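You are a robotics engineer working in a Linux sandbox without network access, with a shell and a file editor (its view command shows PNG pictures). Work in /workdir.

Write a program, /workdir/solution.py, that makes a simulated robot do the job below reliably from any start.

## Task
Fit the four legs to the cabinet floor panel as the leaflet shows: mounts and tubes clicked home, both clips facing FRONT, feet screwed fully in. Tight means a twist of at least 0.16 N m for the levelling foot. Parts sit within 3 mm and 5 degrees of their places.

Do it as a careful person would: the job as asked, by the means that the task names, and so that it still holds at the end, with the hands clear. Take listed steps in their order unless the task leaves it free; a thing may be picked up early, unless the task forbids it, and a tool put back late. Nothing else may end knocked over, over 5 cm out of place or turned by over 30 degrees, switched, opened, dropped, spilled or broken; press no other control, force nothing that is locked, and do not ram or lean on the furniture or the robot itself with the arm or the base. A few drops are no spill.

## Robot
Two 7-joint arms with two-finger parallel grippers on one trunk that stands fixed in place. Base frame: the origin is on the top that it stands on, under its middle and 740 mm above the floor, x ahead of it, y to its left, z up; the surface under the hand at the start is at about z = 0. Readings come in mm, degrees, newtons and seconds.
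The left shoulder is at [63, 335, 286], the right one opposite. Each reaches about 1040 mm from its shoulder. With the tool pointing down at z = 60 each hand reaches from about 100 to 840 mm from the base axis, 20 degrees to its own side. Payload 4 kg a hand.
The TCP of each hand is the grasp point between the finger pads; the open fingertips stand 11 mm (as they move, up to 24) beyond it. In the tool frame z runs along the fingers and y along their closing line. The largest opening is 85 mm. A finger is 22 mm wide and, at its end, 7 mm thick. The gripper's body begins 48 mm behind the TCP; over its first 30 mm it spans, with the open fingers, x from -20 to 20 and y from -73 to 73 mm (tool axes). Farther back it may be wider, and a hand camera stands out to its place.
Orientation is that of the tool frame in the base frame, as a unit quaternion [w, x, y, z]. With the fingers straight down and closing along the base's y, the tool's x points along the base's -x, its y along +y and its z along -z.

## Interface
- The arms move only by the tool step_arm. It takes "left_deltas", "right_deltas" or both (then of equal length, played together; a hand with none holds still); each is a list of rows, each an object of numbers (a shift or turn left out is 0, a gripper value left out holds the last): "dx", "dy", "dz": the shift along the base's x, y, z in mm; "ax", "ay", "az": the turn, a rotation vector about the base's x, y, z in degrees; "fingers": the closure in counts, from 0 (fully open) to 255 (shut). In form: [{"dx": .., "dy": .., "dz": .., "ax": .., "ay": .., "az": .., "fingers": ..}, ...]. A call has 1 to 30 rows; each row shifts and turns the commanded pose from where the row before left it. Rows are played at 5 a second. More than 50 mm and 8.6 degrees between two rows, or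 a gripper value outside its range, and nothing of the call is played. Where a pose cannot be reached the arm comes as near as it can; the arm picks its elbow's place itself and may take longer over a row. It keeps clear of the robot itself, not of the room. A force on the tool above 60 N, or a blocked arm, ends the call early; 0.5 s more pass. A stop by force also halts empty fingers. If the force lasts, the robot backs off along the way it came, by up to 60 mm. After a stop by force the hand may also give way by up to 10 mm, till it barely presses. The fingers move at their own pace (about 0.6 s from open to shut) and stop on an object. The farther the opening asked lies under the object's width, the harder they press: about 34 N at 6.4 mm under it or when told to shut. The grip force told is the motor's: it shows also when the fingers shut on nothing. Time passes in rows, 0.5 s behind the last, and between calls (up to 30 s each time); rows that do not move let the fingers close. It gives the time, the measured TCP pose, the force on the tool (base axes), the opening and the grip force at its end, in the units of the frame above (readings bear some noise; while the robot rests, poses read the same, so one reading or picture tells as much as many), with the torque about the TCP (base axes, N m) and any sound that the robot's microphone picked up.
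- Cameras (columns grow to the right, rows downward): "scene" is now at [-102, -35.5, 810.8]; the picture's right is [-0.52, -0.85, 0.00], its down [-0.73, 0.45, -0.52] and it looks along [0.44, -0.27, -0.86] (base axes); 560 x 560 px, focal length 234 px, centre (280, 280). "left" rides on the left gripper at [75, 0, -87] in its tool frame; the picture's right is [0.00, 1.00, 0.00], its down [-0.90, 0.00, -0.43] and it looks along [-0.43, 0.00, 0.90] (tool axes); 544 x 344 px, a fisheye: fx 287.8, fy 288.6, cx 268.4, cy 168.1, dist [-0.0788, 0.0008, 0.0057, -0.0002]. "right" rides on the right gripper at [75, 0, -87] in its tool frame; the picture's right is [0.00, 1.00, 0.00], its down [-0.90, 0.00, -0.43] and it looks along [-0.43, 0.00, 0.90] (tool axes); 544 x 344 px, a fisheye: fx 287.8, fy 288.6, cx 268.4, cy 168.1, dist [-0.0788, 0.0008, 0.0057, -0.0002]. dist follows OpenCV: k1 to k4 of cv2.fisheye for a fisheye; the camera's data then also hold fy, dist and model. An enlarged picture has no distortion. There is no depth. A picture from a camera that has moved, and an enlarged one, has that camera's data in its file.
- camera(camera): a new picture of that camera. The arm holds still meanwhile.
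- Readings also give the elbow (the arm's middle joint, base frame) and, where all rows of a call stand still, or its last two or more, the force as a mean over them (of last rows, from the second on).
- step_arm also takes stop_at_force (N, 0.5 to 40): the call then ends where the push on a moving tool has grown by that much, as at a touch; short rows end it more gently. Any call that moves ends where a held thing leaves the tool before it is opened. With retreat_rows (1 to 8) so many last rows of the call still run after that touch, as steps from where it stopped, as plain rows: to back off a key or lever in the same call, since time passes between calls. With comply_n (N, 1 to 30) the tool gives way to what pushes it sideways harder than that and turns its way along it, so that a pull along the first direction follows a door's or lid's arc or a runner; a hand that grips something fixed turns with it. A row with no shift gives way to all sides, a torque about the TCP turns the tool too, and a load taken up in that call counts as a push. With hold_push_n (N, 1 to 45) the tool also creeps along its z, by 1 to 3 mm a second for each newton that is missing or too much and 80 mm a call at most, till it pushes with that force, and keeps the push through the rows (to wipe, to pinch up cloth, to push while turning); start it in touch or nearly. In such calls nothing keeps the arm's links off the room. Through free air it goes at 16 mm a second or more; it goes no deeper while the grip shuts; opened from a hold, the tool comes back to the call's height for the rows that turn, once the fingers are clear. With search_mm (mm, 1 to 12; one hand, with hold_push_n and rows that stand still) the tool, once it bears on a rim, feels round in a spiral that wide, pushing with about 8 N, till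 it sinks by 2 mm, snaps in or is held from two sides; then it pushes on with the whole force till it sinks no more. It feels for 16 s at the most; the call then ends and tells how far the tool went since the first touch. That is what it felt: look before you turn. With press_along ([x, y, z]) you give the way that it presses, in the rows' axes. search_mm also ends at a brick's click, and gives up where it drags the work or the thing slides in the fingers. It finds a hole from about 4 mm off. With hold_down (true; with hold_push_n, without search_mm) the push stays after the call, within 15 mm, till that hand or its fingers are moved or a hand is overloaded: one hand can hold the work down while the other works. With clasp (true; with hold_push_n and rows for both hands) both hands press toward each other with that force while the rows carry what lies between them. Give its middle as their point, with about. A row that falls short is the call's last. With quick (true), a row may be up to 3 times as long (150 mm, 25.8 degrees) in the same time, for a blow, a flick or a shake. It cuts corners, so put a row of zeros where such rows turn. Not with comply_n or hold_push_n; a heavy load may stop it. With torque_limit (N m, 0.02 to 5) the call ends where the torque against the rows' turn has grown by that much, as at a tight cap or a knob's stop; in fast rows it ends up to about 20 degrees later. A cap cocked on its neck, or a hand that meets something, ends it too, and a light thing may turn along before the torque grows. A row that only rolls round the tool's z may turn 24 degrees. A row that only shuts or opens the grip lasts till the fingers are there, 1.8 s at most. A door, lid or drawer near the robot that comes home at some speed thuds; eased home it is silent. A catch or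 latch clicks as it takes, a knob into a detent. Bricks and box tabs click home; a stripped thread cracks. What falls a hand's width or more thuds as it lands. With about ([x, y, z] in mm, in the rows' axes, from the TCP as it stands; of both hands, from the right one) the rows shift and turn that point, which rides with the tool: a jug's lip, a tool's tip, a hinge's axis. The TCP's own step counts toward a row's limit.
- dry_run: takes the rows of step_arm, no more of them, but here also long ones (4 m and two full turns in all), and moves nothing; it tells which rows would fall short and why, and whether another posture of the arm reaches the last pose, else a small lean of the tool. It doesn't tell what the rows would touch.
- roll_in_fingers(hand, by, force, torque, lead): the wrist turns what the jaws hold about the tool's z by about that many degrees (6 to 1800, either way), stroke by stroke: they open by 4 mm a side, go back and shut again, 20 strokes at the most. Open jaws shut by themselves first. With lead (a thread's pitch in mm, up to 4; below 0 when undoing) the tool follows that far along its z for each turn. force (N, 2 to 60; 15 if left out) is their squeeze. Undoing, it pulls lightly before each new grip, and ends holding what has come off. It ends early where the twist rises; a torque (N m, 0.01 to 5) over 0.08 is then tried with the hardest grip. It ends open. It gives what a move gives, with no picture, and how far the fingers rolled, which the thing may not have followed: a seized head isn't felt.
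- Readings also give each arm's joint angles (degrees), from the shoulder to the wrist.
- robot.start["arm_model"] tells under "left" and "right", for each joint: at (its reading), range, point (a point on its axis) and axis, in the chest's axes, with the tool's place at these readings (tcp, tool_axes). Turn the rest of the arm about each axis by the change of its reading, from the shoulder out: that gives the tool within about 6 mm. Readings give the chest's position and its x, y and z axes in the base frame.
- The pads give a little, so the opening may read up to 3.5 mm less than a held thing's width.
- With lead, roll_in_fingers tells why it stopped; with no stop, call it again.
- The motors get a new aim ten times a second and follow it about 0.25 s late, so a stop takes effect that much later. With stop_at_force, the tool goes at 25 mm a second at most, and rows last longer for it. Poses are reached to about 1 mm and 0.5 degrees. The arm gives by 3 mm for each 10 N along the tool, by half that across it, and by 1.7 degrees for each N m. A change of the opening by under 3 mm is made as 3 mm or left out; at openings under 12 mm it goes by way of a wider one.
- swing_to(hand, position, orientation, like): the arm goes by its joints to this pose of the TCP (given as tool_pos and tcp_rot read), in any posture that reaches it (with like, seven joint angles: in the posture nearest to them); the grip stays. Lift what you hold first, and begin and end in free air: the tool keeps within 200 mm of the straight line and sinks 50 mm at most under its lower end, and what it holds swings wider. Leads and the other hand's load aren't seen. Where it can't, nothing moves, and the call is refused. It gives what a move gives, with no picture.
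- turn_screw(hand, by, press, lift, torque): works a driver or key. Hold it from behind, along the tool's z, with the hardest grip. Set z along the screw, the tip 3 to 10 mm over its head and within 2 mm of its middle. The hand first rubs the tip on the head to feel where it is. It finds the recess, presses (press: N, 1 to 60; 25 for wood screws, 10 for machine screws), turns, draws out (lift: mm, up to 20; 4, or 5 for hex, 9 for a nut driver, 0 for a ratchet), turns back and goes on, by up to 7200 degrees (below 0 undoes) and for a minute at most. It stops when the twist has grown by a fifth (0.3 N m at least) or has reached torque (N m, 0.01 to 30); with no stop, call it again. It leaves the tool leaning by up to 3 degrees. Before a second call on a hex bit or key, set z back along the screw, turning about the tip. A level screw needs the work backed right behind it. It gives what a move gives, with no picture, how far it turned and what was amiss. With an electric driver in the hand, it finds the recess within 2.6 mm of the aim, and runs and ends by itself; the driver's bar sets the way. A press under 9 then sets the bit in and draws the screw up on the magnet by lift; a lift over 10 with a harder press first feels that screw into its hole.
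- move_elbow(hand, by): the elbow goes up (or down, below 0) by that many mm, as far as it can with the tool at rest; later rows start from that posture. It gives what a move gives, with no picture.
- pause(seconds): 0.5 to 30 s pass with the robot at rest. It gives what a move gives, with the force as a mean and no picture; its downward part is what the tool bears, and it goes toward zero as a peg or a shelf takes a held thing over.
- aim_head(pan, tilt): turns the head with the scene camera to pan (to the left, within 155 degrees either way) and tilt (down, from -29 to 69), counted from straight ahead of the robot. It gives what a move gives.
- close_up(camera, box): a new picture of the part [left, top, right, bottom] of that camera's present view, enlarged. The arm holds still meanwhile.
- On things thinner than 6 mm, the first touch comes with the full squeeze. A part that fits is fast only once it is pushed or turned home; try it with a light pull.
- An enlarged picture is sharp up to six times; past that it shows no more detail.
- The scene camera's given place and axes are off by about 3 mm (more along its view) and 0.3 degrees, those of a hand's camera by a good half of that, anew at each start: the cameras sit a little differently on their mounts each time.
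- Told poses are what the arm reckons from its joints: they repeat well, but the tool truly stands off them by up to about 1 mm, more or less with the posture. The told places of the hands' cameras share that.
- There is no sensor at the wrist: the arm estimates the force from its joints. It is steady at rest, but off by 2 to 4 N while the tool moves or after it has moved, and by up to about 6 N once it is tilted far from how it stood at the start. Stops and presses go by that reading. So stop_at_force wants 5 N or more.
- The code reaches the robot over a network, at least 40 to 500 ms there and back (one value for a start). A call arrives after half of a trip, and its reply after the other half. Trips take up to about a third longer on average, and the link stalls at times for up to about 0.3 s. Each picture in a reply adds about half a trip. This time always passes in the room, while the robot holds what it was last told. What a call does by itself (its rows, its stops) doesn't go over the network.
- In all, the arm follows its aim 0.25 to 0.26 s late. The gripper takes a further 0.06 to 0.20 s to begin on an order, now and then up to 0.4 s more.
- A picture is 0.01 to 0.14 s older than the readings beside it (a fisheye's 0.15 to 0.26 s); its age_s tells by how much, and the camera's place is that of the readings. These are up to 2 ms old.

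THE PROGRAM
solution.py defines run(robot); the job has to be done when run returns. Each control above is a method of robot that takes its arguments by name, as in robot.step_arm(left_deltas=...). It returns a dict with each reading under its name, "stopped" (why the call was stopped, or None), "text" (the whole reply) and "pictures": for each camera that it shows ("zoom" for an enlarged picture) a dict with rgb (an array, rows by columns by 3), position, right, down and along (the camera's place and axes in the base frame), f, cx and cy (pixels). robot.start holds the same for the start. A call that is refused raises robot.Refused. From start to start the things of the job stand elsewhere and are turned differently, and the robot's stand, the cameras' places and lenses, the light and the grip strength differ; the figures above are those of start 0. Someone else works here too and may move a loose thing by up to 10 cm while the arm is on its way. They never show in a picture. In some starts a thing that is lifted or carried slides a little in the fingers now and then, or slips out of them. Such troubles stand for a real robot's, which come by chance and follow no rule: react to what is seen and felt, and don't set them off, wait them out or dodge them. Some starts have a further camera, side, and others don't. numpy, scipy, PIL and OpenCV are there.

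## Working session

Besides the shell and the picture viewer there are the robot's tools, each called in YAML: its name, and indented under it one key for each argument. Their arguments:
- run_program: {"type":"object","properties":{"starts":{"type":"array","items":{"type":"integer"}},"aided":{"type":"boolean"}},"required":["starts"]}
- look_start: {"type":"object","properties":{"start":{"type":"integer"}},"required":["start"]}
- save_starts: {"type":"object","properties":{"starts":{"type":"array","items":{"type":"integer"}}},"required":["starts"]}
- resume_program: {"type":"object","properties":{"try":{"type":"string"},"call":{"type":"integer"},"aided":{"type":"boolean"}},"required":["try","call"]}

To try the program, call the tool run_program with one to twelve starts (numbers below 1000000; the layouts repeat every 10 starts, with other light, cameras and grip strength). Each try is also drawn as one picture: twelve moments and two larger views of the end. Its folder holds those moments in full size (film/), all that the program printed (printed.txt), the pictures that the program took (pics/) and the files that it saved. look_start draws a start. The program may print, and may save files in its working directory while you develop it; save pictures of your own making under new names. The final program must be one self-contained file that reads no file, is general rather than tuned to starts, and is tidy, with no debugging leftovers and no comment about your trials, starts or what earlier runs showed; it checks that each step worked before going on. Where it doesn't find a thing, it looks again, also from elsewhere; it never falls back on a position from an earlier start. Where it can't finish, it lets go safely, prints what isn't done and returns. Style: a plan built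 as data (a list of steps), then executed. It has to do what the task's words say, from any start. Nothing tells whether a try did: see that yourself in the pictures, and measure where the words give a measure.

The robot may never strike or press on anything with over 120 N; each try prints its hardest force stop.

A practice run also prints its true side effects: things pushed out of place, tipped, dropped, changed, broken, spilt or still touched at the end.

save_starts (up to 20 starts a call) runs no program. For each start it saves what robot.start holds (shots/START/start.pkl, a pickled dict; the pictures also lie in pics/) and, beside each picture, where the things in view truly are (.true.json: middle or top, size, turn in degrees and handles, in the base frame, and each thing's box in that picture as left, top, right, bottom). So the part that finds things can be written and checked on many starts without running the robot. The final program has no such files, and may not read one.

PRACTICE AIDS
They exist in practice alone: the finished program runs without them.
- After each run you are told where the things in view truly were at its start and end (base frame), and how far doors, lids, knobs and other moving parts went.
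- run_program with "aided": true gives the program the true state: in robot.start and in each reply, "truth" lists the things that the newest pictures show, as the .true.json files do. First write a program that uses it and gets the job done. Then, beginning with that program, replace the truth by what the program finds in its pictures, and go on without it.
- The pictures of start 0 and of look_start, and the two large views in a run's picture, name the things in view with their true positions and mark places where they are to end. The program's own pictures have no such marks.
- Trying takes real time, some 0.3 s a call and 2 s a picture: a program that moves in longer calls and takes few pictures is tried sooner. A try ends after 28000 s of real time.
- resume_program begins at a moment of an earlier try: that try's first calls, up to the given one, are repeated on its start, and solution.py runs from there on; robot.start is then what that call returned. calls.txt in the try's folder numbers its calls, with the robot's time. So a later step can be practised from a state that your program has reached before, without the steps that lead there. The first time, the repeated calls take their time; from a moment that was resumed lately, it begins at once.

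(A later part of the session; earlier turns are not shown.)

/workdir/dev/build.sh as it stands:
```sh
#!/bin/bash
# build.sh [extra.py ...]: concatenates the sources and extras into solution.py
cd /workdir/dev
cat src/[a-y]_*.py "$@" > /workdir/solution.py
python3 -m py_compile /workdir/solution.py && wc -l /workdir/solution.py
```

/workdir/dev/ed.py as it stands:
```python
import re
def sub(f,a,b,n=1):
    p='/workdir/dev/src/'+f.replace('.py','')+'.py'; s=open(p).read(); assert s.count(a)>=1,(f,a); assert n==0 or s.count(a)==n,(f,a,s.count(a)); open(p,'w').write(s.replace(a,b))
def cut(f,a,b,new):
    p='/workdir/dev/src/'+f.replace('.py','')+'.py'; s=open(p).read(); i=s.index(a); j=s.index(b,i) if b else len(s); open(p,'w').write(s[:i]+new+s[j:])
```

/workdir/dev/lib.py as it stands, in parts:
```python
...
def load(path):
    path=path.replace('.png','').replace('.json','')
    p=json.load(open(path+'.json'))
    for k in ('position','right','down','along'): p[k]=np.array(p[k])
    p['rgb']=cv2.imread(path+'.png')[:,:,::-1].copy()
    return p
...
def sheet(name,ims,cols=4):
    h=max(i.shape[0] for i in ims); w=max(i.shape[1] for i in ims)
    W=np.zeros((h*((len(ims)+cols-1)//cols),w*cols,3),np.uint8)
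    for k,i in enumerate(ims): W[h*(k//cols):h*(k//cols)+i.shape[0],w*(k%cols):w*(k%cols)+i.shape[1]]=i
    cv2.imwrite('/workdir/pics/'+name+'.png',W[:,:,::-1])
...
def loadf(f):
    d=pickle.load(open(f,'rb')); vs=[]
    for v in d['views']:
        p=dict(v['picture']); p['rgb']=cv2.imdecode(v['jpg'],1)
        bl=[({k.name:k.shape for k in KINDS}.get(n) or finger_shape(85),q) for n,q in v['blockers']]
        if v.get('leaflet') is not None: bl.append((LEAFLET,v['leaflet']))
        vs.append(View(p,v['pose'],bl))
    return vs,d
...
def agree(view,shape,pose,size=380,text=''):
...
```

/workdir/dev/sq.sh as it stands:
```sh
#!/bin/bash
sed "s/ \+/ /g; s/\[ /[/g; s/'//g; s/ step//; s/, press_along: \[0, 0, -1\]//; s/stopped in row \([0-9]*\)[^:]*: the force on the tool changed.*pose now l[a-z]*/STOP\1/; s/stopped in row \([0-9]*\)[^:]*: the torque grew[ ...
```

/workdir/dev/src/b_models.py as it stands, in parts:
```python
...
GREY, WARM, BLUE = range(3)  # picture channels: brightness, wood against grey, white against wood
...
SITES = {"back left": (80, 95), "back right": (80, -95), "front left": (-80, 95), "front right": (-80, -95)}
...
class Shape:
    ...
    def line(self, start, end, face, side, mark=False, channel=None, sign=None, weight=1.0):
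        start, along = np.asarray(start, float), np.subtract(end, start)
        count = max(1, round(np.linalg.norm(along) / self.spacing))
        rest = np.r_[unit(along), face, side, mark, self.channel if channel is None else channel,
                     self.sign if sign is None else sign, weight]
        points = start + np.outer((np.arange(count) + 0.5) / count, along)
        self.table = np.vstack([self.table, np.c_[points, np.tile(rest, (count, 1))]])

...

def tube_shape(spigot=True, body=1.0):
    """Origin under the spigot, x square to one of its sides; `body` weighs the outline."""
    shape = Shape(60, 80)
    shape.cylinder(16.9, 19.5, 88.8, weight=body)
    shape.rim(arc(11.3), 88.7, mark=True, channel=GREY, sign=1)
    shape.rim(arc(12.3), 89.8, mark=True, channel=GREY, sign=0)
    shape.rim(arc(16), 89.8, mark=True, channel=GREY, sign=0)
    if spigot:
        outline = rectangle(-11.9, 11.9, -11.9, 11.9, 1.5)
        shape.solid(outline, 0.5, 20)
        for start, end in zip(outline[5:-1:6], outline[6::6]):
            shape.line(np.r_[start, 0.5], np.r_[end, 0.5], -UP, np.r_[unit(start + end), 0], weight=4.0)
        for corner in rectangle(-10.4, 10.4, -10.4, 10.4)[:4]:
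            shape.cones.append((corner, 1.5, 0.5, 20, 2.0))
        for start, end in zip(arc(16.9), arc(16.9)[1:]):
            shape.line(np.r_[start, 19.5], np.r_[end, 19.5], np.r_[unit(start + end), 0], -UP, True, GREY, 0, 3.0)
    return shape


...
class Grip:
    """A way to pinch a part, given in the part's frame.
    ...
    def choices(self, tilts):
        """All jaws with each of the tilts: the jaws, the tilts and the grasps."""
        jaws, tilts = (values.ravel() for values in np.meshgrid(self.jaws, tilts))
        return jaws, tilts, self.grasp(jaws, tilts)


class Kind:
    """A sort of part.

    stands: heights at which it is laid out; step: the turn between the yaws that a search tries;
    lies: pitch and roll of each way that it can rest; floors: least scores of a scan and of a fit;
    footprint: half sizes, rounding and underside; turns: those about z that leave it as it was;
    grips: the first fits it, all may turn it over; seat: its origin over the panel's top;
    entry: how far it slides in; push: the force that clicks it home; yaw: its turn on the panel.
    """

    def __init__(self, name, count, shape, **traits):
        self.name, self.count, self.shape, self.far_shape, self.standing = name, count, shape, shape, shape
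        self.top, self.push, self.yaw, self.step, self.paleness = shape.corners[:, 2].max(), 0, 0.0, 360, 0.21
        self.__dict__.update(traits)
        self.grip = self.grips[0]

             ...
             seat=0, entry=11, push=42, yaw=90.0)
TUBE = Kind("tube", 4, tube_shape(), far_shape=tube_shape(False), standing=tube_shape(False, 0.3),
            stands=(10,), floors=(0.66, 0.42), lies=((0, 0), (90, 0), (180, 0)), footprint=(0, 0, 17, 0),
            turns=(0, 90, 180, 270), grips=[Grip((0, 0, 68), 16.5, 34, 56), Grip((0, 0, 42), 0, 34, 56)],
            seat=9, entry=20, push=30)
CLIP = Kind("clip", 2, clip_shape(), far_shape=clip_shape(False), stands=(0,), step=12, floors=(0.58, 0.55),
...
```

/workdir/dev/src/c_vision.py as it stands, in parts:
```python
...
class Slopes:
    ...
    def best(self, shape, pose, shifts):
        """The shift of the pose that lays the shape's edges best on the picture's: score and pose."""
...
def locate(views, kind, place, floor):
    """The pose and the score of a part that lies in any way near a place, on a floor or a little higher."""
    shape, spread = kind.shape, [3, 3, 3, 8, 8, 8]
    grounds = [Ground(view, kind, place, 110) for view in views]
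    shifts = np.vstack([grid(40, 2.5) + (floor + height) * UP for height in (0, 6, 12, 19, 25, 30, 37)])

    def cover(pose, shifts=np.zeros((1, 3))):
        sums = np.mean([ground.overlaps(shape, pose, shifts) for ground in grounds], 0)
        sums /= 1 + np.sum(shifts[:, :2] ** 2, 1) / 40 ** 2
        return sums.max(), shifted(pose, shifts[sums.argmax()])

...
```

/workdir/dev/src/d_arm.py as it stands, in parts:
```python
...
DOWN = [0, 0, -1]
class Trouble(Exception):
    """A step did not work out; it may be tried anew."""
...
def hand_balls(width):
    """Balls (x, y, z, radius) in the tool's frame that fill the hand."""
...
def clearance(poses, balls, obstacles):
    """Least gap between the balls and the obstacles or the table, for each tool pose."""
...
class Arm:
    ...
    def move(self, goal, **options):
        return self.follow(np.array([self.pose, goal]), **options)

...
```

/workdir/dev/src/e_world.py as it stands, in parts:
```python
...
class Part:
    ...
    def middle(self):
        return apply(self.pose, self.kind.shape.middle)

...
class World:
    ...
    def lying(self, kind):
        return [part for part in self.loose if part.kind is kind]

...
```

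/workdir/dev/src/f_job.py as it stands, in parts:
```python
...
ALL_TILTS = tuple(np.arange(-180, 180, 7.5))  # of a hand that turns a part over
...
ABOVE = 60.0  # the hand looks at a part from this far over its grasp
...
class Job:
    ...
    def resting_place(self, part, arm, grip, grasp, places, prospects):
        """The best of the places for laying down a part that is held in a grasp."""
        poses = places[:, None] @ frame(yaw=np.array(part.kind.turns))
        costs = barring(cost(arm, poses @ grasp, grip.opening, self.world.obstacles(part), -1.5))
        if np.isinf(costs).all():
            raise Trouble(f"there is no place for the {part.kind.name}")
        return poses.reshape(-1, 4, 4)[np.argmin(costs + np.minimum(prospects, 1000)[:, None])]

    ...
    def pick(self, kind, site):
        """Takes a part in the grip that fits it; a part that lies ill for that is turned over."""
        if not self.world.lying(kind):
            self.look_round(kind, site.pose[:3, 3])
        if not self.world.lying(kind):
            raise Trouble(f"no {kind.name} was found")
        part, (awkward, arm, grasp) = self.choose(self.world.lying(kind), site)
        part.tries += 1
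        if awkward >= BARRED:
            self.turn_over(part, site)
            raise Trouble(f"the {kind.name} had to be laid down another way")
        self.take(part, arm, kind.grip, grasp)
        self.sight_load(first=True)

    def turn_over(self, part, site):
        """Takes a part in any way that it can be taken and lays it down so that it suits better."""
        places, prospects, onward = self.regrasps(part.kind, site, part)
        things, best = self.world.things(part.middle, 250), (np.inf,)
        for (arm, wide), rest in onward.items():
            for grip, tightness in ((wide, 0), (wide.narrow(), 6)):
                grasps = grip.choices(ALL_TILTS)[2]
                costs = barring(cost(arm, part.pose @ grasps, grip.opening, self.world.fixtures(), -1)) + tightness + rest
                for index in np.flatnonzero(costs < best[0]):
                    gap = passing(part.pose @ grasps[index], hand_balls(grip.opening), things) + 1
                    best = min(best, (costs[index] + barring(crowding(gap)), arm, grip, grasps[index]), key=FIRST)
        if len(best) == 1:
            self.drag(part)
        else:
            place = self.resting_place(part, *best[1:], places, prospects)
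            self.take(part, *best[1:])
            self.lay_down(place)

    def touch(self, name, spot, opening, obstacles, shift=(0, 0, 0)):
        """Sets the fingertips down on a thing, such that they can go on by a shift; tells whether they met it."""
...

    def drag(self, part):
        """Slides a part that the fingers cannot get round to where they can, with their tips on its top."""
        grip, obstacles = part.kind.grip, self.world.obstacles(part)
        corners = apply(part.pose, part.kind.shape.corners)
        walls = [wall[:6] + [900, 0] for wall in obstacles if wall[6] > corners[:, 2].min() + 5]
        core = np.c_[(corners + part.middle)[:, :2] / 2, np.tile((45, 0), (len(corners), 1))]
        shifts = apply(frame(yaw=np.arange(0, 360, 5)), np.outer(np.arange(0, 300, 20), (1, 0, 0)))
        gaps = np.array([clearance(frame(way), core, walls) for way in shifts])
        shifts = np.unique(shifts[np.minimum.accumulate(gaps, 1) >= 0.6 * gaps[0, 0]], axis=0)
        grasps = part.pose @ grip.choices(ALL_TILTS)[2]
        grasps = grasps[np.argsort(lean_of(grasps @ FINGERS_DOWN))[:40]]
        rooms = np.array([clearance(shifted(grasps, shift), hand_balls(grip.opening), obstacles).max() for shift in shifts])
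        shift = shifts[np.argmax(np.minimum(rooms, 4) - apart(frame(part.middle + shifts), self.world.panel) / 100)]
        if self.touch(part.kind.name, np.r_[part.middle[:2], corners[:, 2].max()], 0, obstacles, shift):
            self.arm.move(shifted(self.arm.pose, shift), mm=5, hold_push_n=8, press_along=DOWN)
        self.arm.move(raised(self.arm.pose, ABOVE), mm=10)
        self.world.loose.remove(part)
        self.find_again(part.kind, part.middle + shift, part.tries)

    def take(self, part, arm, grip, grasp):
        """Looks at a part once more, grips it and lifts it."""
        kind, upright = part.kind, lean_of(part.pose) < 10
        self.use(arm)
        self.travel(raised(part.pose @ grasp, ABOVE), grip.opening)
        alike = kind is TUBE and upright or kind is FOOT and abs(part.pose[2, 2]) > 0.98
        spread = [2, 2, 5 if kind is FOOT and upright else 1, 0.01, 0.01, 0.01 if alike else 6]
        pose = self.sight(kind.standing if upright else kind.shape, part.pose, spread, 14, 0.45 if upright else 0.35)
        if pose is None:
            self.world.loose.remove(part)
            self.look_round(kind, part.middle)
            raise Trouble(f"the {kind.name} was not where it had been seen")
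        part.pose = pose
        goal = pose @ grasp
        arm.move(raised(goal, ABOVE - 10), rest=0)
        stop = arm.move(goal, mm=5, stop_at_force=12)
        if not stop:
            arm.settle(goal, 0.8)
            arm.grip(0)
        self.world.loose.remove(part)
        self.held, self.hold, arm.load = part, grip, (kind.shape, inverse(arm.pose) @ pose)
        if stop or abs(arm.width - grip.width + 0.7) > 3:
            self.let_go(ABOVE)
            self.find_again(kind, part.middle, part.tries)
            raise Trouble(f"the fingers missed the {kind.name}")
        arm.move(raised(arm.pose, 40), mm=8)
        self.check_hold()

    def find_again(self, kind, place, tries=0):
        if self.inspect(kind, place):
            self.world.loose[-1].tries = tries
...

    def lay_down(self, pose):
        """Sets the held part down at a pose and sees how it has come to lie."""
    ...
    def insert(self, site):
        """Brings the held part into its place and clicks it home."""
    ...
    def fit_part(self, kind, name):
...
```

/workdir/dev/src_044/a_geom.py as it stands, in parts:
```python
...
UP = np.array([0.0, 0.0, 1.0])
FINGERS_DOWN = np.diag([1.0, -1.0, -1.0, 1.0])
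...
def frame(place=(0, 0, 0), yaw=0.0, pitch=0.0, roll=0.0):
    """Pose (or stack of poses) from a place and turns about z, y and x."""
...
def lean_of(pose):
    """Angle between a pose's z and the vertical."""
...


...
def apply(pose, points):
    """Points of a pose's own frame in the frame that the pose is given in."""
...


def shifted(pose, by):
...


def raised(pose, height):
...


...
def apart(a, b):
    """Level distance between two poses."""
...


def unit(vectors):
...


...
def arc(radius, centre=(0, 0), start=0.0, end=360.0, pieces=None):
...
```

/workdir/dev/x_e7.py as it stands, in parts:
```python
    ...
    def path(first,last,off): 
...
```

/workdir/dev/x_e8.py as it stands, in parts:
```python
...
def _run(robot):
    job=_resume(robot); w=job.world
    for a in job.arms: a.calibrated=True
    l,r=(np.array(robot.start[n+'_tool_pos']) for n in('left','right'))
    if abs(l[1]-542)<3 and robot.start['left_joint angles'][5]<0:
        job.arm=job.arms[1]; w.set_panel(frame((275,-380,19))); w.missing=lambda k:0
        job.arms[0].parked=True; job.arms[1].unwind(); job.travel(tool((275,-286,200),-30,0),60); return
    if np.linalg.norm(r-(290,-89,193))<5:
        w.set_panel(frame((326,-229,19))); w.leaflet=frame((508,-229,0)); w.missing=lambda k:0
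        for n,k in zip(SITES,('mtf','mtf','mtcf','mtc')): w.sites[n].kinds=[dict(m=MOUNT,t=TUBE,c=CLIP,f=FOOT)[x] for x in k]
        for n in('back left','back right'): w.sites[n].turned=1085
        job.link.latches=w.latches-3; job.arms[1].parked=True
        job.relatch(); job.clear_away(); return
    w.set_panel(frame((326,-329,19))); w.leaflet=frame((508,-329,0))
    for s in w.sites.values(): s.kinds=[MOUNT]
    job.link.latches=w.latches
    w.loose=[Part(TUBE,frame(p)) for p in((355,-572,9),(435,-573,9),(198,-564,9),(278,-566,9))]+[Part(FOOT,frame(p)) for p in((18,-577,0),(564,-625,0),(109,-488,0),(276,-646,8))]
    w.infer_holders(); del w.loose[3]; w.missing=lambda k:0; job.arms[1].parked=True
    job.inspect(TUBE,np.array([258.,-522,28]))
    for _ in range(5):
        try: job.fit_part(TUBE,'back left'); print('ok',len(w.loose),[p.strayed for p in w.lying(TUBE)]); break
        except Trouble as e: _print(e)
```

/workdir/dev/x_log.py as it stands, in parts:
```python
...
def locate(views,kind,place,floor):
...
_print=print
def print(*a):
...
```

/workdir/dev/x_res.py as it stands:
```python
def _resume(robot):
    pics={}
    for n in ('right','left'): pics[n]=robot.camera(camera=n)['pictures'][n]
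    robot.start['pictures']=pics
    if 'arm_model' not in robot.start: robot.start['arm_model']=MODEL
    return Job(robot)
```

```bash
cd /workdir/dev; cat > /tmp/e3.py <<'E'
import sys; sys.path.insert(0,'/workdir/dev')
from ed import *
sub('b_models','''        for start, end in zip(arc(16.9), arc(16.9)[1:]):
            shape.line(np.r_[start, 19.5], np.r_[end, 19.5], np.r_[unit(start + end), 0], -UP, True, GREY, 0, 3.0)
''','''    for start, end in zip(arc(16.9), arc(16.9)[1:]) if shoulder else ():
        shape.line(np.r_[start, 19.5], np.r_[end, 19.5], np.r_[unit(start + end), 0], -UP, True, GREY, 0, 3.0)
''')
sub('b_models','def tube_shape(spigot=True, body=1.0):','def tube_shape(spigot=True, body=1.0, shoulder=False):')
sub('b_models','''        self.name, self.count, self.shape, self.far_shape, self.standing = name, count, shape, shape, shape
''','''        self.name, self.count = name, count
        self.shape = self.far_shape = self.standing = self.fallen = shape
''')
sub('b_models','''    stands: heights at which it is laid out;''','''    far_shape, standing, fallen: its looks from afar, from over its place, and when it may lie in any way;
    stands: heights at which it is laid out;''')
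sub('b_models','''standing=tube_shape(False, 0.3),
            stands=(10,), floors=(0.66, 0.42), lies=((0, 0), (90, 0), (180, 0)), footprint=(0, 0, 17, 0),
            turns=(0, 90, 180, 270), grips=[Grip((0, 0, 68), 16.5, 34, 56), Grip((0, 0, 42), 0, 34, 56)],
            seat=9, entry=20, push=30)''','''standing=tube_shape(False, 0.3),
            fallen=tube_shape(shoulder=True), stands=(10,), floors=(0.66, 0.42),
            lies=((0, 0), (90, 0), (180, 0)), footprint=(0, 0, 17, 0), turns=(0, 90, 180, 270),
            grips=[Grip((0, 0, 68), 16.5, 34, 56), Grip((0, 0, 42), 0, 34, 56)], seat=9, entry=20, push=30)''')
sub('c_vision','''    shape, spread = kind.shape, [3, 3, 3, 8, 8, 8]''','''    shape, spread = kind.fallen, [3, 3, 3, 8, 8, 8]''')
sub('f_job','kind.standing if upright else kind.shape, part.pose','kind.standing if upright else kind.fallen, part.pose')
E
python3 /tmp/e3.py; cat t33.py; export OMP_NUM_THREADS=1 OPENBLAS_NUM_THREADS=1; cat > t52.py <<'E'
from lib import *
ims=[]
fs=sorted(glob.glob('/workdir/runs/04[1-7]*/l[0-9]*.pkl'))
for f in fs:
    d=pickle.load(open(f,'rb'))
    if d['kind']!='tube': continue
    tr=[t for t in d['truth'] or [] if t['name']=='leg tube' and np.hypot(*(np.array(t['centre'][:2])-d['place'][:2]))<45]
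    if not tr: continue
    vs,d=loadf(f); t=tr[0]
    p,sc=locate(vs,TUBE,d['place'],d.get('floor',0))
    c=apply(p,44.6*UP)
    print(f[14:],'%.2f (old %.2f)'%(sc,d['fit'][1]),(c-t['centre']).round(),'lean %.0f/%d'%(lean_of(p),t['tilt']),flush=True)
    if t['tilt']>20: ims.append(agree(vs[-1],TUBE.fallen,p,200,f[14:35]))
sheet('m1',ims,8)
E
timeout 570 python3 t52.py; ./build.sh x_model.py x_res.py x_log.py x_e8.py
```

```text
from lib import *
import multiprocessing as mp
cv2.setNumThreads(1)
def cases(pat='0[2-9]*'):
    rows=[]; seen=set()
    for f in sorted(glob.glob('/workdir/runs/'+pat+'/l[0-9]*.pkl')):
        d=pickle.load(open(f,'rb'))
        if 'blockers' not in d['views'][0] or not d.get('truth'): continue
        T=sorted([t for t in d['truth'] if t['name'].endswith(d['kind']) and np.hypot(*(np.array(t['centre'][:2])-d['place'][:2]))<48],key=lambda t:np.hypot(*(np.array(t['centre'][:2])-d['place'][:2])))
        key=(f.split('/')[-2],d['kind'],tuple((d['place'][:2]/12).round()))
        if key in seen: continue
        seen.add(key); rows.append((f,d['kind'],T[0] if T else None))
    return rows
def one(c):
    f,k,t=c; vs,d=loadf(f); kind={x.name:x for x in KINDS}[k]; t0=time.time()
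    pose,score=locate(vs,kind,np.r_[d['place'][:2],max(28,d['place'][2])],d.get('floor',0)); name=f.split('/')[-2].replace('_start','/')+'/'+f[-7:-4]
    err=None
    if t and pose is not None:
        c=kind.shape.corners; err=np.linalg.norm(apply(pose,(c.max(0)+c.min(0))/2)-t['centre'])
    txt='%s %s s %.2f (was %.2f) %.0fs'%(name,k,score,d['fit'][1],time.time()-t0)+(' lean %.0f'%lean_of(pose) if pose is not None else '')+(' TRUE tilt %d err %.1f'%(t['tilt'],99 if err is None else err) if t else '')
    ims=[overlay(v,[(kind.shape,pose)] if pose is not None else [],190,text=name) for v in vs]
    return txt,ims,t is not None,score,err
if __name__=='__main__':
    C=[c for c in cases(*sys.argv[1:2]) if len(sys.argv)<3 or c[1] in sys.argv[2:]]; out=mp.Pool(2).map(one,C,1); bad=[]
    for txt,ims,true,score,err in out:
        flag=(true and (score<0.65 or err is None or err>3)) or (not true and score>0.3)
        if flag: print(txt); bad+=ims
    print(len(out),sum(o[2] for o in out),'mean true score',np.mean([o[3] for o in out if o[2]]),[o[0].split()[6] for o in out[::8]])
    if bad: sheet('m1',bad[:48],8)
041_start10/l192.pkl 0.61 (old 0.62) [-1.  0.  1.] lean 0/0
041_start11/l224.pkl 0.71 (old 0.28) [-0. -1. -1.] lean 90/90
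041_start11/l230.pkl 0.75 (old 0.43) [-0. -1. -0.] lean 90/90
041_start11/l250.pkl 0.72 (old 0.47) [-0. -1.  0.] lean 90/90
041_start11/l348.pkl 0.68 (old 0.50) [ 0.  1. -0.] lean 91/90
041_start11/l402.pkl 0.70 (old 0.69) [-0.  2. -1.] lean 0/0
041_start12/l191.pkl 0.76 (old 0.48) [ 1.  0. -0.] lean 90/90
041_start12/l195.pkl 0.75 (old 0.47) [1. 0. 0.] lean 90/90
041_start12/l327.pkl 0.81 (old 0.48) [1. 0. 0.] lean 90/90
041_start12/l338.pkl 0.85 (old 0.82) [ 0. -1. -0.] lean 91/90
041_start13/l317.pkl 0.75 (old 0.33) [-0. -0.  0.] lean 90/90
041_start13/l324.pkl 0.71 (old 0.40) [ 0. -0. -0.] lean 89/90
041_start13/l383.pkl 0.62 (old 0.61) [-1.  1. -2.] lean 90/90
041_start14/l193.pkl 0.64 (old 0.35) [-0. -0. -0.] lean 90/90
041_start14/l203.pkl 0.70 (old 0.48) [ 0. -0.  0.] lean 90/90
041_start14/l272.pkl 0.71 (old 0.37) [ 0.  0. -0.] lean 90/90
041_start16/l169.pkl 0.75 (old 0.40) [0. 1. 0.] lean 90/90
041_start16/l175.pkl 0.73 (old 0.68) [0. 1. 0.] lean 90/90
041_start17/l162.pkl 0.77 (old 0.38) [-1.  0. -1.] lean 88/87
041_start17/l196.pkl 0.78 (old 0.34) [-0.  0.  0.] lean 86/87
041_start17/l270.pkl 0.55 (old 0.40) [ 0.  0. -0.] lean 85/87
041_start17/l303.pkl 0.81 (old 0.61) [  4. -82. -37.] lean 88/0
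041_start18/l231.pkl 0.66 (old 0.65) [ 0. -0.  1.] lean 0/0
041_start19/l159.pkl 0.71 (old 0.72) [-1.  0.  0.] lean 0/0
042_start10/l156.pkl 0.64 (old 0.65) [-1.  0. -0.] lean 0/0
042_start11/l170.pkl 0.62 (old 0.63) [ 0. -1.  0.] lean 0/0
042_start14/l191.pkl 0.53 (old 0.60) [-1.  0.  0.] lean 67/68
042_start15/l214.pkl 0.64 (old 0.61) [-1.  0. -0.] lean 0/0
042_start17/l198.pkl 0.69 (old 0.69) [-1. -0. -1.] lean 0/0
042_start19/l248.pkl 0.64 (old 0.62) [-0.  0.  1.] lean 0/0
042_start19/l593.pkl 0.00 (old 0.00) [ 4. -4.  1.] lean 29/0
042_start22/l189.pkl 0.63 (old 0.65) [ 1.  1. -1.] lean 66/66
042_start22/l204.pkl 0.55 (old 0.58) [ 0.  1. -2.] lean 66/66
043_start14/l185.pkl 0.58 (old 0.55) [ 0.  0. -1.] lean 90/90
043_start14/l234.pkl 0.67 (old 0.73) [ 0. -0. -1.] lean 179/180
043_start14/l254.pkl 0.64 (old 0.62) [ 0.  0. -0.] lean 89/90
043_start15/l214.pkl 0.67 (old 0.63) [-0. -0. -0.] lean 0/0
043_start16/l154.pkl 0.65 (old 0.63) [ 0.  0. -0.] lean 0/0
043_start17/l194.pkl 0.69 (old 0.71) [-1.  0. -1.] lean 0/0
043_start18/l155.pkl 0.72 (old 0.72) [-1.  1. -1.] lean 89/90
043_start18/l177.pkl 0.63 (old 0.64) [0. 1. 0.] lean 0/0
043_start19/l151.pkl 0.66 (old 0.56) [-0.  1. -1.] lean 88/89
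043_start19/l174.pkl 0.76 (old 0.84) [-1.  1. -0.] lean 180/180
043_start19/l198.pkl 0.78 (old 0.75) [ 0. -1.  0.] lean 90/90
044_start20/l153.pkl 0.61 (old 0.59) [ 0. -1.  1.] lean 89/90
044_start21/l234.pkl 0.76 (old 0.73) [-0. -0. -0.] lean 100/100
044_start21/l252.pkl 0.73 (old 0.71) [-0.  0.  1.] lean 91/90
044_start23/l147.pkl 0.73 (old 0.73) [-1. -0.  0.] lean 0/0
044_start24/l213.pkl 0.57 (old 0.57) [-1.  0.  0.] lean 0/0
044_start25/l227.pkl 0.62 (old 0.63) [ 1.  0. -0.] lean 90/90
044_start25/l248.pkl 0.77 (old 0.77) [-0. -1. -2.] lean 0/0
044_start27/l215.pkl 0.61 (old 0.61) [ 1. -0. -1.] lean 0/0
044_start29/l185.pkl 0.68 (old 0.69) [-1. -0.  1.] lean 0/0
047_start20/l004.pkl 0.55 (old 0.49) [ 2. -1. -2.] lean 90/90
047_start20/l014.pkl 0.57 (old 0.49) [-1. -1.  6.] lean 89/90
047_start20/l030.pkl 0.54 (old 0.50) [-0. -2.  2.] lean 91/90
047_start20/l040.pkl 0.55 (old 0.56) [-0. -2.  6.] lean 89/90
047_start20/l049.pkl 0.52 (old 0.54) [-0. -2.  5.] lean 90/90
047_start20/l060.pkl 0.52 (old 0.51) [-1. -3.  4.] lean 89/90
2040 /workdir/solution.py
```

View /workdir/pics/m1.png

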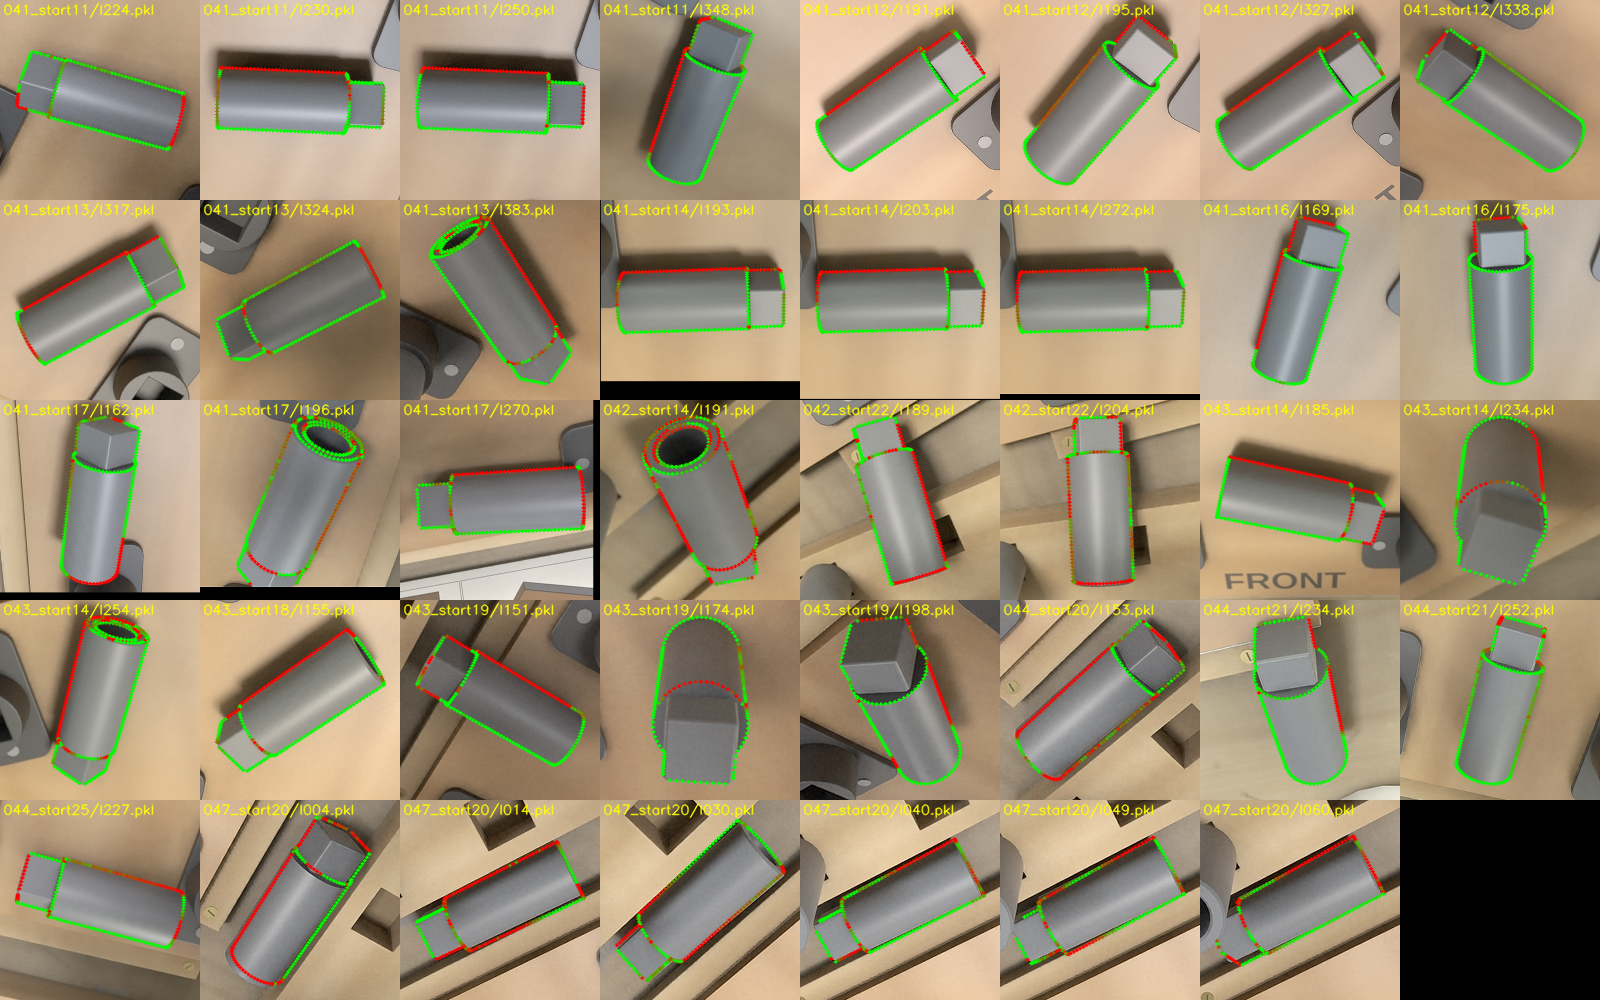

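resume_program:
  try: "runs/044_start20"
  call: 153
  aided: true

```text
start 20: the program ran to its end; ended at 564 s after 88 calls; force stops 0; side effects: none; picture: runs/048_start20/film.png
truly, at the start (base frame, mm): toe kick clip middle [449.0, -89.0, 14.0], turned -73.0 degrees; toe kick clip middle [540.0, -42.0, 14.0], turned -130.0 degrees; leg mount middle [299.0, -49.0, 28.0], turned 25.0 degrees; leg tube middle [439.0, -572.0, 55.0], turned -91.0 degrees; levelling foot middle [570.0, -625.0, 22.0], turned -86.0 degrees; leg mount middle [266.0, 24.0, 28.0], turned 25.0 degrees; leg tube middle [359.0, -570.0, 55.0], turned -91.0 degrees; levelling foot middle [20.0, -577.0, 22.0], turned 55.0 degrees; leg mount middle [195.0, -96.0, 28.0], turned 25.0 degrees; leg tube middle [279.0, -569.0, 55.0], turned -91.0 degrees; levelling foot middle [277.0, -649.0, 30.0], turned -91.0 degrees; leg mount middle [162.0, -24.0, 28.0], turned 25.0 degrees; leg tube middle [199.0, -567.0, 55.0], turned -91.0 degrees; levelling foot middle [108.0, -489.0, 22.0], turned -23.0 degrees; drilled board middle [231.0, -36.0, 10.0], turned -65.0 degrees; drilled block middle [318.0, -609.0, 15.0], turned -91.0 degrees
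truly, at the end (base frame, mm): toe kick clip middle [449.0, -89.0, 14.0], turned -73.0 degrees; toe kick clip middle [540.0, -42.0, 14.0], turned -130.0 degrees; leg mount middle [406.0, -426.0, 28.0], turned -90.0 degrees; leg tube middle [398.0, -559.0, 55.0], turned -89.0 degrees; levelling foot middle [570.0, -625.0, 22.0], turned -86.0 degrees; leg mount middle [405.0, -236.0, 28.0], turned -90.0 degrees; leg tube middle [318.0, -562.0, 55.0], turned -87.0 degrees; levelling foot middle [20.0, -577.0, 22.0], turned 55.0 degrees; leg mount middle [246.0, -426.0, 28.0], turned 90.0 degrees; leg tube middle [171.0, -516.0, 17.0], turned -89.0 degrees; levelling foot middle [241.0, -642.0, 30.0], turned -88.0 degrees; leg mount middle [245.0, -236.0, 28.0], turned 90.0 degrees; leg tube middle [405.0, -236.0, 73.0], turned -1.0 degrees; levelling foot middle [108.0, -489.0, 22.0], turned -23.0 degrees; cabinet floor panel middle [321.0, -331.0, 10.0], turned -90.0 degrees; leaflet middle [598.0, -336.0, 133.0], turned -89.0 degrees
the tube had to be laid down another way
the tube had to be laid down another way
the tube had to be laid down another way
the tube had to be laid down another way
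ok 7 [False, False, False]
sim 564 real 170 calls 86 s
```

```bash
cd /workdir; cat runs/048_start20/log.txt | dev/sq.sh 180 | grep -v "w 85" | head -60
```

```text
 319.0 locate tube [258. -522. 28.] -> [243.7 -526. 15.7] lean 90 s 0.57 5s tube(257,-525,17)-92/90
 319.0 choose right [303.7 -527. 16. -91.4 -63.7 90.5] grasp [30. 14. 0.] cost 120.0 
 319.0 TURN_OVER 
 330.7 #5 r 1 [292.7 -501.9 184.3 30. -0.2 -0.3] F [1.3 -1.1 1.2] T [0.3, 0.42, 0.16] w 0.0 24 J -52 8 -17 124 3 48 62 tube(257,-525,17)-92/90
 334.2 #6 r 14 [240.7 -523.9 78.3 -44.8 14.2 0.1] F [0.4 0. 1.9] T [0.04, 0.2, 0.25] w 0.0 24 J -47 27 0 124 1 41 1 tube(257,-525,17)-92/90
 337.3 #7 r 18 {stop_at_f: 6} [241.6 -524.1 59.3 -44.9 14.2 -0. ] F [0.2 2.1 2.5] T [-0.35, 0.35, 0.1] w 0.0 24 J -47 30 0 125 1 37 0 stopped in row 13 (right hand): the force on t
 341.5 #8 r 18 {hold_push: 8} [170. -490.8 56.5 -44.6 14. -0.7] F [5.7 -0.4 9.6] T [-0.24, 0.66, 0.29] w 0.0 24 J -50 26 1 138 3 28 4 
 343.7 #9 r 8 [168. -489.8 114.6 -45. 14.2 0.1] F [1.2 1. 1.1] T [-0.11, 0.31, -0.07] w 0.0 24 J -52 16 0 135 2 42 6 
 351.8 locate tube [171.2 -492.2 15.7] -> [183.6 -505. 21.4] lean 106 s 0.24 5s 
 351.8 LOOK_ROUND tube 
 361.4 blobs tube 250,-515/83 143,-582/95 323,-570/172 403,-557/241
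 372.2 locate tube [250.4 -515.3 28. ] -> [238.4 -518.9 20. ] lean 91 s 0.66 6s tube(253,-519,17)-87/90
 372.2 choose right [298.3 -515.7 21.3 -86.7 12.7 91.3] grasp [105. 14. 0.] cost 119.0 
 372.2 TURN_OVER 
 384.4 #21 r 1 [285.2 -495.5 182.9 30.1 0.2 0.2] F [-0.8 -0.8 2.5] T [0.1, 0.12, 0.16] w 0.0 22 J -72 9 -40 124 8 48 56 tube(253,-519,17)-87/90
 388.4 #22 r 17 [236.8 -512.2 83.6 -75.2 6.9 -0.2] F [0.7 1.4 1.9] T [-0.3, 0.42, 0.18] w 0.0 21 J -61 22 -14 133 5 31 -32 tube(253,-519,17)-87/90
 392.2 #23 r 19 {stop_at_f: 6} [236.6 -512.3 58.5 -75.1 7.1 0.2] F [-0.5 -0.1 0.8] T [-0.13, 0.13, 0.29] w 0.0 22 J -60 27 -13 134 6 25 -32 stopped in row 16 (right hand): the forc
 396.5 #24 r 18 {hold_push: 8} [316.4 -512.2 58.5 -75.2 7.1 0.2] F [-2. 3.3 11.2] T [-0.62, 0.15, 0.03] w 0.0 22 J -49 31 -12 124 3 30 -40 tube(332,-516,17)-88/90
 398.7 #25 r 8 [317.1 -511.9 116.4 -75.1 7.1 0.4] F [0.4 -0.3 1.9] T [0.05, 0.1, 0.0] w 0.0 21 J -50 22 -13 121 1 42 -38 tube(332,-516,17)-88/90
 400.3 #26 r 1 [317.1 -511.8 116.1 -75.1 7.3 0.2] F [0.4 -0.2 2.1] T [0.04, 0.09, 0.0] w 84.7 0 J -50 22 -13 121 1 42 -38 tube(332,-516,17)-88/90
 404.3 #27 r 16 [316.6 -520.8 182.1 29.9 -15.1 -0.1] F [2.4 0.7 1.1] T [-0.18, 0.51, 0.02] w 84.7 0 J -94 16 -51 123 -2 42 76 tube(318,-558,55)-88/0 tube(332,-516,17)-88/90
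 409.4 #29 r 21 [297.9 -553. 175.8 -120. -0.1 0.1] F [0.3 -1.4 0.8] T [0.06, 0.14, 0.03] w 84.7 0 J -51 13 -9 119 2 47 -79 tube(318,-558,55)-88/0
 409.4 locate tube [318.4 -518.9 20. ] -> [317.6 -517.5 17.9] lean 91 s 0.53 7s tube(318,-558,55)-88/0 tube(332,-516,17)-88/90
 409.4 choose right [377.5 -514.9 18.4 -87.3 19.4 90.6] grasp [105. 14. 0.] cost 122.4 
 409.4 TURN_OVER 
 422.5 #31 r 1 [297.8 -552.9 175.7 -120. -0.1 0.1] F [0.5 -1.4 0.8] T [0.08, 0.18, 0.02] w 0.0 22 J -51 13 -9 119 2 47 -79 tube(318,-558,55)-88/0
 424.7 #32 r 8 [318.2 -516.7 80. -90. -0. -0.2] F [0.7 0.2 1.7] T [-0.08, 0.29, 0.31] w 0.0 22 J -47 25 -14 127 12 28 -67 tube(318,-558,55)-88/0 tube(332,-516,17)-88/90
 428.4 #33 r 19 {stop_at_f: 6} [318.2 -517.1 57.6 -90. -0. -0.2] F [-0.5 -2.1 0.4] T [0.22, 0.0, 0.38] w 0.0 22 J -45 28 -11 128 14 23 -68 stopped in row 15 (right hand): the force
 430.2 #34 r 6 {hold_push: 8} [336.2 -525.6 57.4 -89.8 0.2 -0.1] F [-2.5 2. 7.8] T [-0.17, -0.01, 0.15] w 0.0 20 J -44 30 -12 125 13 25 -68 tube(319,-561,55)-89/0 tube(349,-519,17)
 432.4 #35 r 8 [336.1 -525.8 114.8 -89.8 0.2 -0.1] F [0.1 0.2 -0.1] T [-0.04, 0.13, -0.17] w 0.0 23 J -47 22 -15 121 9 36 -64 tube(319,-561,55)-89/0 tube(349,-518,17)-88/90
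 445.2 locate tube [335.7 -526. 17.9] -> [333.1 -519.1 20.6] lean 91 s 0.60 7s tube(319,-561,55)-89/0 tube(349,-518,17)-88/90
 445.2 choose right [393.1 -517.3 21.2 -88. 27.2 90.6] grasp [105. 30. 0.] cost 120.7 
 445.2 TURN_OVER 
 458.7 #42 r 1 [315.4 -560.5 173.5 -119.7 -0.2 0.1] F [-0.5 -2.1 0.4] T [0.02, 0.0, 0.26] w 0.0 24 J -36 14 6 117 -2 48 -75 tube(319,-561,55)-89/0
 461.3 #43 r 10 [332.5 -515.5 83.5 -75.1 14. -0.1] F [-2.2 -1.4 0.6] T [0.0, -0.06, 0.29] w 0.0 24 J -47 31 -8 115 -5 44 -30 tube(349,-518,17)-88/90
 464.8 #44 r 18 {stop_at_f: 6} [332.8 -515.9 59.1 -75.1 13.9 0. ] F [0.9 0.6 3.7] T [-0.23, 0.21, 0.41] w 0.0 24 J -47 34 -7 116 -5 40 -30 stopped in row 14 (right hand): the force
 471.4 #45 r 30 {hold_push: 8} [186.8 -516.4 59.1 -75. 13.7 0.2] F [0.9 0.4 6.6] T [-0.07, -0.02, 0.17] w 0.0 20 J -65 28 -5 133 -2 31 -12 tube(204,-518,17)-89/90
 473.6 #46 r 8 {hold_push: 8} [152.1 -516.7 59.1 -75. 13.7 0.2] F [1.9 -1.2 8.3] T [0.05, 0.04, 0.12] w 0.0 23 J -70 27 -4 136 0 30 -7 tube(171,-517,17)-88/91
 475.8 #47 r 8 [151.4 -515.4 117.5 -75.1 13.9 0. ] F [-1.8 0.6 0.2] T [-0.37, -0.1, -0.14] w 0.0 24 J -70 16 -3 132 -1 44 -7 tube(171,-516,17)-89/90
 482.1 locate tube [153.1 -519.1 20.6] -> [157.4 -519.2 22. ] lean 93 s 0.40 6s tube(171,-516,17)-89/90 tube(158,-567,55)-88/0
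 482.1 LOOK_ROUND tube 
 493.3 blobs tube 171,-514/19 146,-577/59 236,-649/154 325,-569/179 394,-558/245
 504.3 locate tube [171.3 -514.7 28. ] -> [158.6 -521.3 41.7] lean 65 s 0.27 5s tube(171,-516,17)-89/90
 516.9 locate tube [146.3 -577.9 28. ] -> [159.1 -566.4 74.2] lean 1 s 0.48 5s tube(158,-567,55)-88/0
 516.9 choose right [159.9 -567.7 14.2 90. 1.2 -0.8] grasp [-105. 14. 0.] cost 3.8 
 523.7 #63 r 1 [118.2 -605.9 183.3 -134.7 0. 0.3] F [-1.1 0.3 0.6] T [-0.11, 0.01, 0.05] w 56.3 0 J -89 7 -12 125 1 47 -58 
 527.9 #64 r 18 [160.9 -566.9 151.2 -15.2 12.8 -1. ] F [-0.3 -1.2 1. ] T [0.02, 0.14, 0.01] w 56.3 0 J -84 17 -34 125 22 52 19 tube(158,-567,55)-88/0
 527.9 sight [161.1 -568. 12.3 90. 1.2 -0.8] d [1.2 -0.4 -1.9 0. -0. 0. ] s 0.71 n 250
 529.2 #66 r 2 [162.2 -566.5 139. -15.3 12.8 -1. ] F [-1.1 -1. 2.3] T [0.0, -0.11, 0.19] w 56.3 0 J -83 19 -33 126 24 50 17 tube(158,-567,55)-88/0
 532.0 #67 r 11 {stop_at_f: 12} [162.3 -566.8 89.4 -15.3 12.8 -1. ] F [0. 1.5 0.8] T [-0.2, -0.04, 0.23] w 56.3 0 J -78 26 -28 130 31 41 8 tube(158,-567,55)-88/0
 533.8 #68 r 1 [162.3 -567. 89.7 -15.2 12.7 -1.1] F [-0.2 1.6 2.3] T [-0.24, -0.09, 0.19] w 33.9 29 J -78 26 -28 130 31 41 8 tube(158,-566,55)-88/0
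 535.8 #69 r 7 [162.6 -566.3 130. -15.2 13.2 -0.8] F [-0.9 0.2 0.2] T [-0.24, -0.04, -0.12] w 33.9 29 J -81 20 -32 127 25 49 15 tube(158,-565,95)-88/1
 535.8 L tube [-1. 0.8 -11.5 -108.9 12.5 -1.4] s 0.72 n 198
 542.2 #71 r 26 [395.7 -264.5 151.8 71.2 12.2 -1.6] F [0.2 0.9 1.4] T [-0.04, 0.09, 0.03] w 33.9 29 J -19 33 -56 113 40 64 13 ount(405,-236,28)-90/0 tube(395,-268,117)-2/1
 544.2 #72 move r 0 {hand: right, by: 37.48} [396.2 -264.4 151.6 71.1 12.3 -1.6] F [0.4 0.6 0.9] T [-0.13, 0.11, 0.06] w 33.9 29 J 3 23 -22 113 22 54 31 ount(405,-236,28)-90/0 tube
 544.2 L tube [-0.9 0.8 -11.4 -107.3 12.4 -1.3] s 0.93 n 200
 544.2 sight [404.9 -235.2 20.4 90.1 0. 0. ] d [-1.1 -1.2 1.4 -0. 0. 0.1] s 0.94 n 249
 546.9 #75 r 7 [406.8 -232.8 131.1 73. 12.1 -1.1] F [0.8 -0.3 -0.6] T [0.06, 0.12, 0.15] w 33.9 29 J 7 27 -22 111 24 53 28 ount(405,-236,28)-90/0 tube(406,-236,96)0/1
 547.7 #76 r 1 [405.6 -231.9 130.8 72.9 12.8 -1.4] F [0.1 -0.6 -0.1] T [0.28, -0.01, 0.11] w 33.9 30 J 8 27 -21 111 24 53 27 ount(405,-236,28)-90/0 tube(405,-236,96)0/0
 548.6 #77 r 1 [407.4 -231.9 130.9 73. 12. -1.1] F [-0.3 -0.9 1.7] T [0.27, 0.0, 0.13] w 33.9 29 J 7 27 -22 111 24 53 28 ount(405,-236,28)-90/0 tube(406,-235,96)0/1
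```

```bash
cd /workdir/dev; cat > /tmp/e4.py <<'E'
import sys; sys.path.insert(0,'/workdir/dev')
from ed import *
cut('f_job','    def drag(self','    def take(self','''    def drag(self, part):
        """Slides a part that the fingers cannot get round to where they can, with their tips on its top."""
        shape, grip, obstacles = part.kind.shape, part.kind.grip, self.world.obstacles(part)
        heights = apply(part.pose, shape.corners)[:, 2]
        walls = [wall[:6] + [900, 0] for wall in obstacles if wall[6] > heights.min() + 5]
        core = apply(part.pose, shape.corners - np.clip(shape.corners - shape.middle, -5, 5))
        core = np.c_[core[:, :2], np.tile((45, 0), (len(core), 1))]
        shifts = apply(frame(yaw=np.arange(0, 360, 3)), np.outer(np.arange(0, 300, 20), (1, 0, 0)))
        gaps = np.array([clearance(frame(way), core, walls) for way in shifts])
        shifts = np.unique(shifts[np.minimum.accumulate(gaps, 1) > 0], axis=0)
        grasps = part.pose @ grip.choices(ALL_TILTS)[2]
        grasps, balls = grasps[np.argsort(lean_of(grasps @ FINGERS_DOWN))[:40]], hand_balls(grip.opening)
        rooms = np.array([clearance(shifted(grasps, shift), balls, obstacles).max() for shift in shifts])
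        if not np.any(rooms > 0):
            raise Trouble(f"the {part.kind.name} cannot be reached")
        shift = shifts[np.argmax(np.minimum(rooms, 4) - apart(frame(part.middle + shifts), self.world.panel) / 100)]
        if self.touch(part.kind.name, np.r_[part.middle[:2], heights.max()], 0, obstacles, shift):
            self.arm.move(shifted(self.arm.pose, shift), mm=5, hold_push_n=6, press_along=DOWN)
        self.arm.move(raised(self.arm.pose, ABOVE), mm=10)
        self.world.loose.remove(part)
        self.find_again(part.kind, part.middle + shift, part.tries)

''')
sub('f_job','''        if len(best) == 1:
            self.drag(part)
        else:
            place = self.resting_place(part, *best[1:], places, prospects)
            self.take(part, *best[1:])
            self.lay_down(place)
''','''        if len(best) > 1:
            place = self.resting_place(part, *best[1:], places, prospects)
            self.take(part, *best[1:])
            self.lay_down(place)
        elif self.world.lying(part.kind) == [part]:
            self.drag(part)
''')
sub('f_job','''            self.turn_over(part, site)
            raise Trouble(f"the {kind.name} had to be laid down another way")''','''            self.turn_over(part, site)
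            raise Trouble(f"the {kind.name} could not be gripped for fitting as it lay")''')
E
python3 /tmp/e4.py; python3 - <<'E'
s=open('/workdir/dev/x_e8.py').read()
i=s.index("    for _ in range(5):")
s=s[:i]+'''    for n in SITES:
      for _ in range(9):
        try: job.fit_part(TUBE,n); print('ok',n); break
        except Trouble as e: _print(e)
'''
open('/workdir/dev/x_e8.py','w').write(s)
E
./build.sh x_model.py x_res.py x_log.py x_e8.py
```

```text
2044 /workdir/solution.py
```

resume_program:
  try: "runs/044_start20"
  call: 153
  aided: true

```text
start 20: the program ran to its end; ended at 1064 s after 298 calls; force stops 0; side effects: none; picture: runs/049_start20/film.png
truly, at the start (base frame, mm): toe kick clip middle [449.0, -89.0, 14.0], turned -73.0 degrees; toe kick clip middle [540.0, -42.0, 14.0], turned -130.0 degrees; leg mount middle [299.0, -49.0, 28.0], turned 25.0 degrees; leg tube middle [439.0, -572.0, 55.0], turned -91.0 degrees; levelling foot middle [570.0, -625.0, 22.0], turned -86.0 degrees; leg mount middle [266.0, 24.0, 28.0], turned 25.0 degrees; leg tube middle [359.0, -570.0, 55.0], turned -91.0 degrees; levelling foot middle [20.0, -577.0, 22.0], turned 55.0 degrees; leg mount middle [195.0, -96.0, 28.0], turned 25.0 degrees; leg tube middle [279.0, -569.0, 55.0], turned -91.0 degrees; levelling foot middle [277.0, -649.0, 30.0], turned -91.0 degrees; leg mount middle [162.0, -24.0, 28.0], turned 25.0 degrees; leg tube middle [199.0, -567.0, 55.0], turned -91.0 degrees; levelling foot middle [108.0, -489.0, 22.0], turned -23.0 degrees; drilled board middle [231.0, -36.0, 10.0], turned -65.0 degrees; drilled block middle [318.0, -609.0, 15.0], turned -91.0 degrees
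truly, at the end (base frame, mm): toe kick clip middle [449.0, -89.0, 14.0], turned -73.0 degrees; toe kick clip middle [540.0, -42.0, 14.0], turned -130.0 degrees; leg mount middle [406.0, -426.0, 28.0], turned -90.0 degrees; leg tube middle [406.0, -426.0, 73.0], turned -89.0 degrees; levelling foot middle [570.0, -625.0, 22.0], turned -86.0 degrees; leg mount middle [405.0, -236.0, 28.0], turned -90.0 degrees; leg tube middle [405.0, -236.0, 73.0], turned -90.0 degrees; levelling foot middle [20.0, -577.0, 22.0], turned 55.0 degrees; leg mount middle [246.0, -426.0, 28.0], turned 90.0 degrees; leg tube middle [246.0, -426.0, 73.0], turned 90.0 degrees; levelling foot middle [277.0, -649.0, 30.0], turned -91.0 degrees; leg mount middle [245.0, -236.0, 28.0], turned 90.0 degrees; leg tube middle [245.0, -236.0, 73.0], turned 1.0 degrees; levelling foot middle [108.0, -489.0, 22.0], turned -24.0 degrees; cabinet floor panel middle [321.0, -331.0, 10.0], turned -90.0 degrees; drilled block middle [318.0, -609.0, 15.0], turned -91.0 degrees
the tube could not be gripped for fitting as it lay
the tube could not be gripped for fitting as it lay
the tube could not be gripped for fitting as it lay
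ok back left
ok back right
ok front left
the tube could not be gripped for fitting as it lay
the tube could not be gripped for fitting as it lay
the tube could not be gripped for fitting as it lay
the tube could not be gripped for fitting as it lay
the tube could not be gripped for fitting as it lay
the tube could not be gripped for fitting as it lay
the tube could not be gripped for fitting as it lay
ok front right
sim 1064 real 472 calls 296 ssss
```

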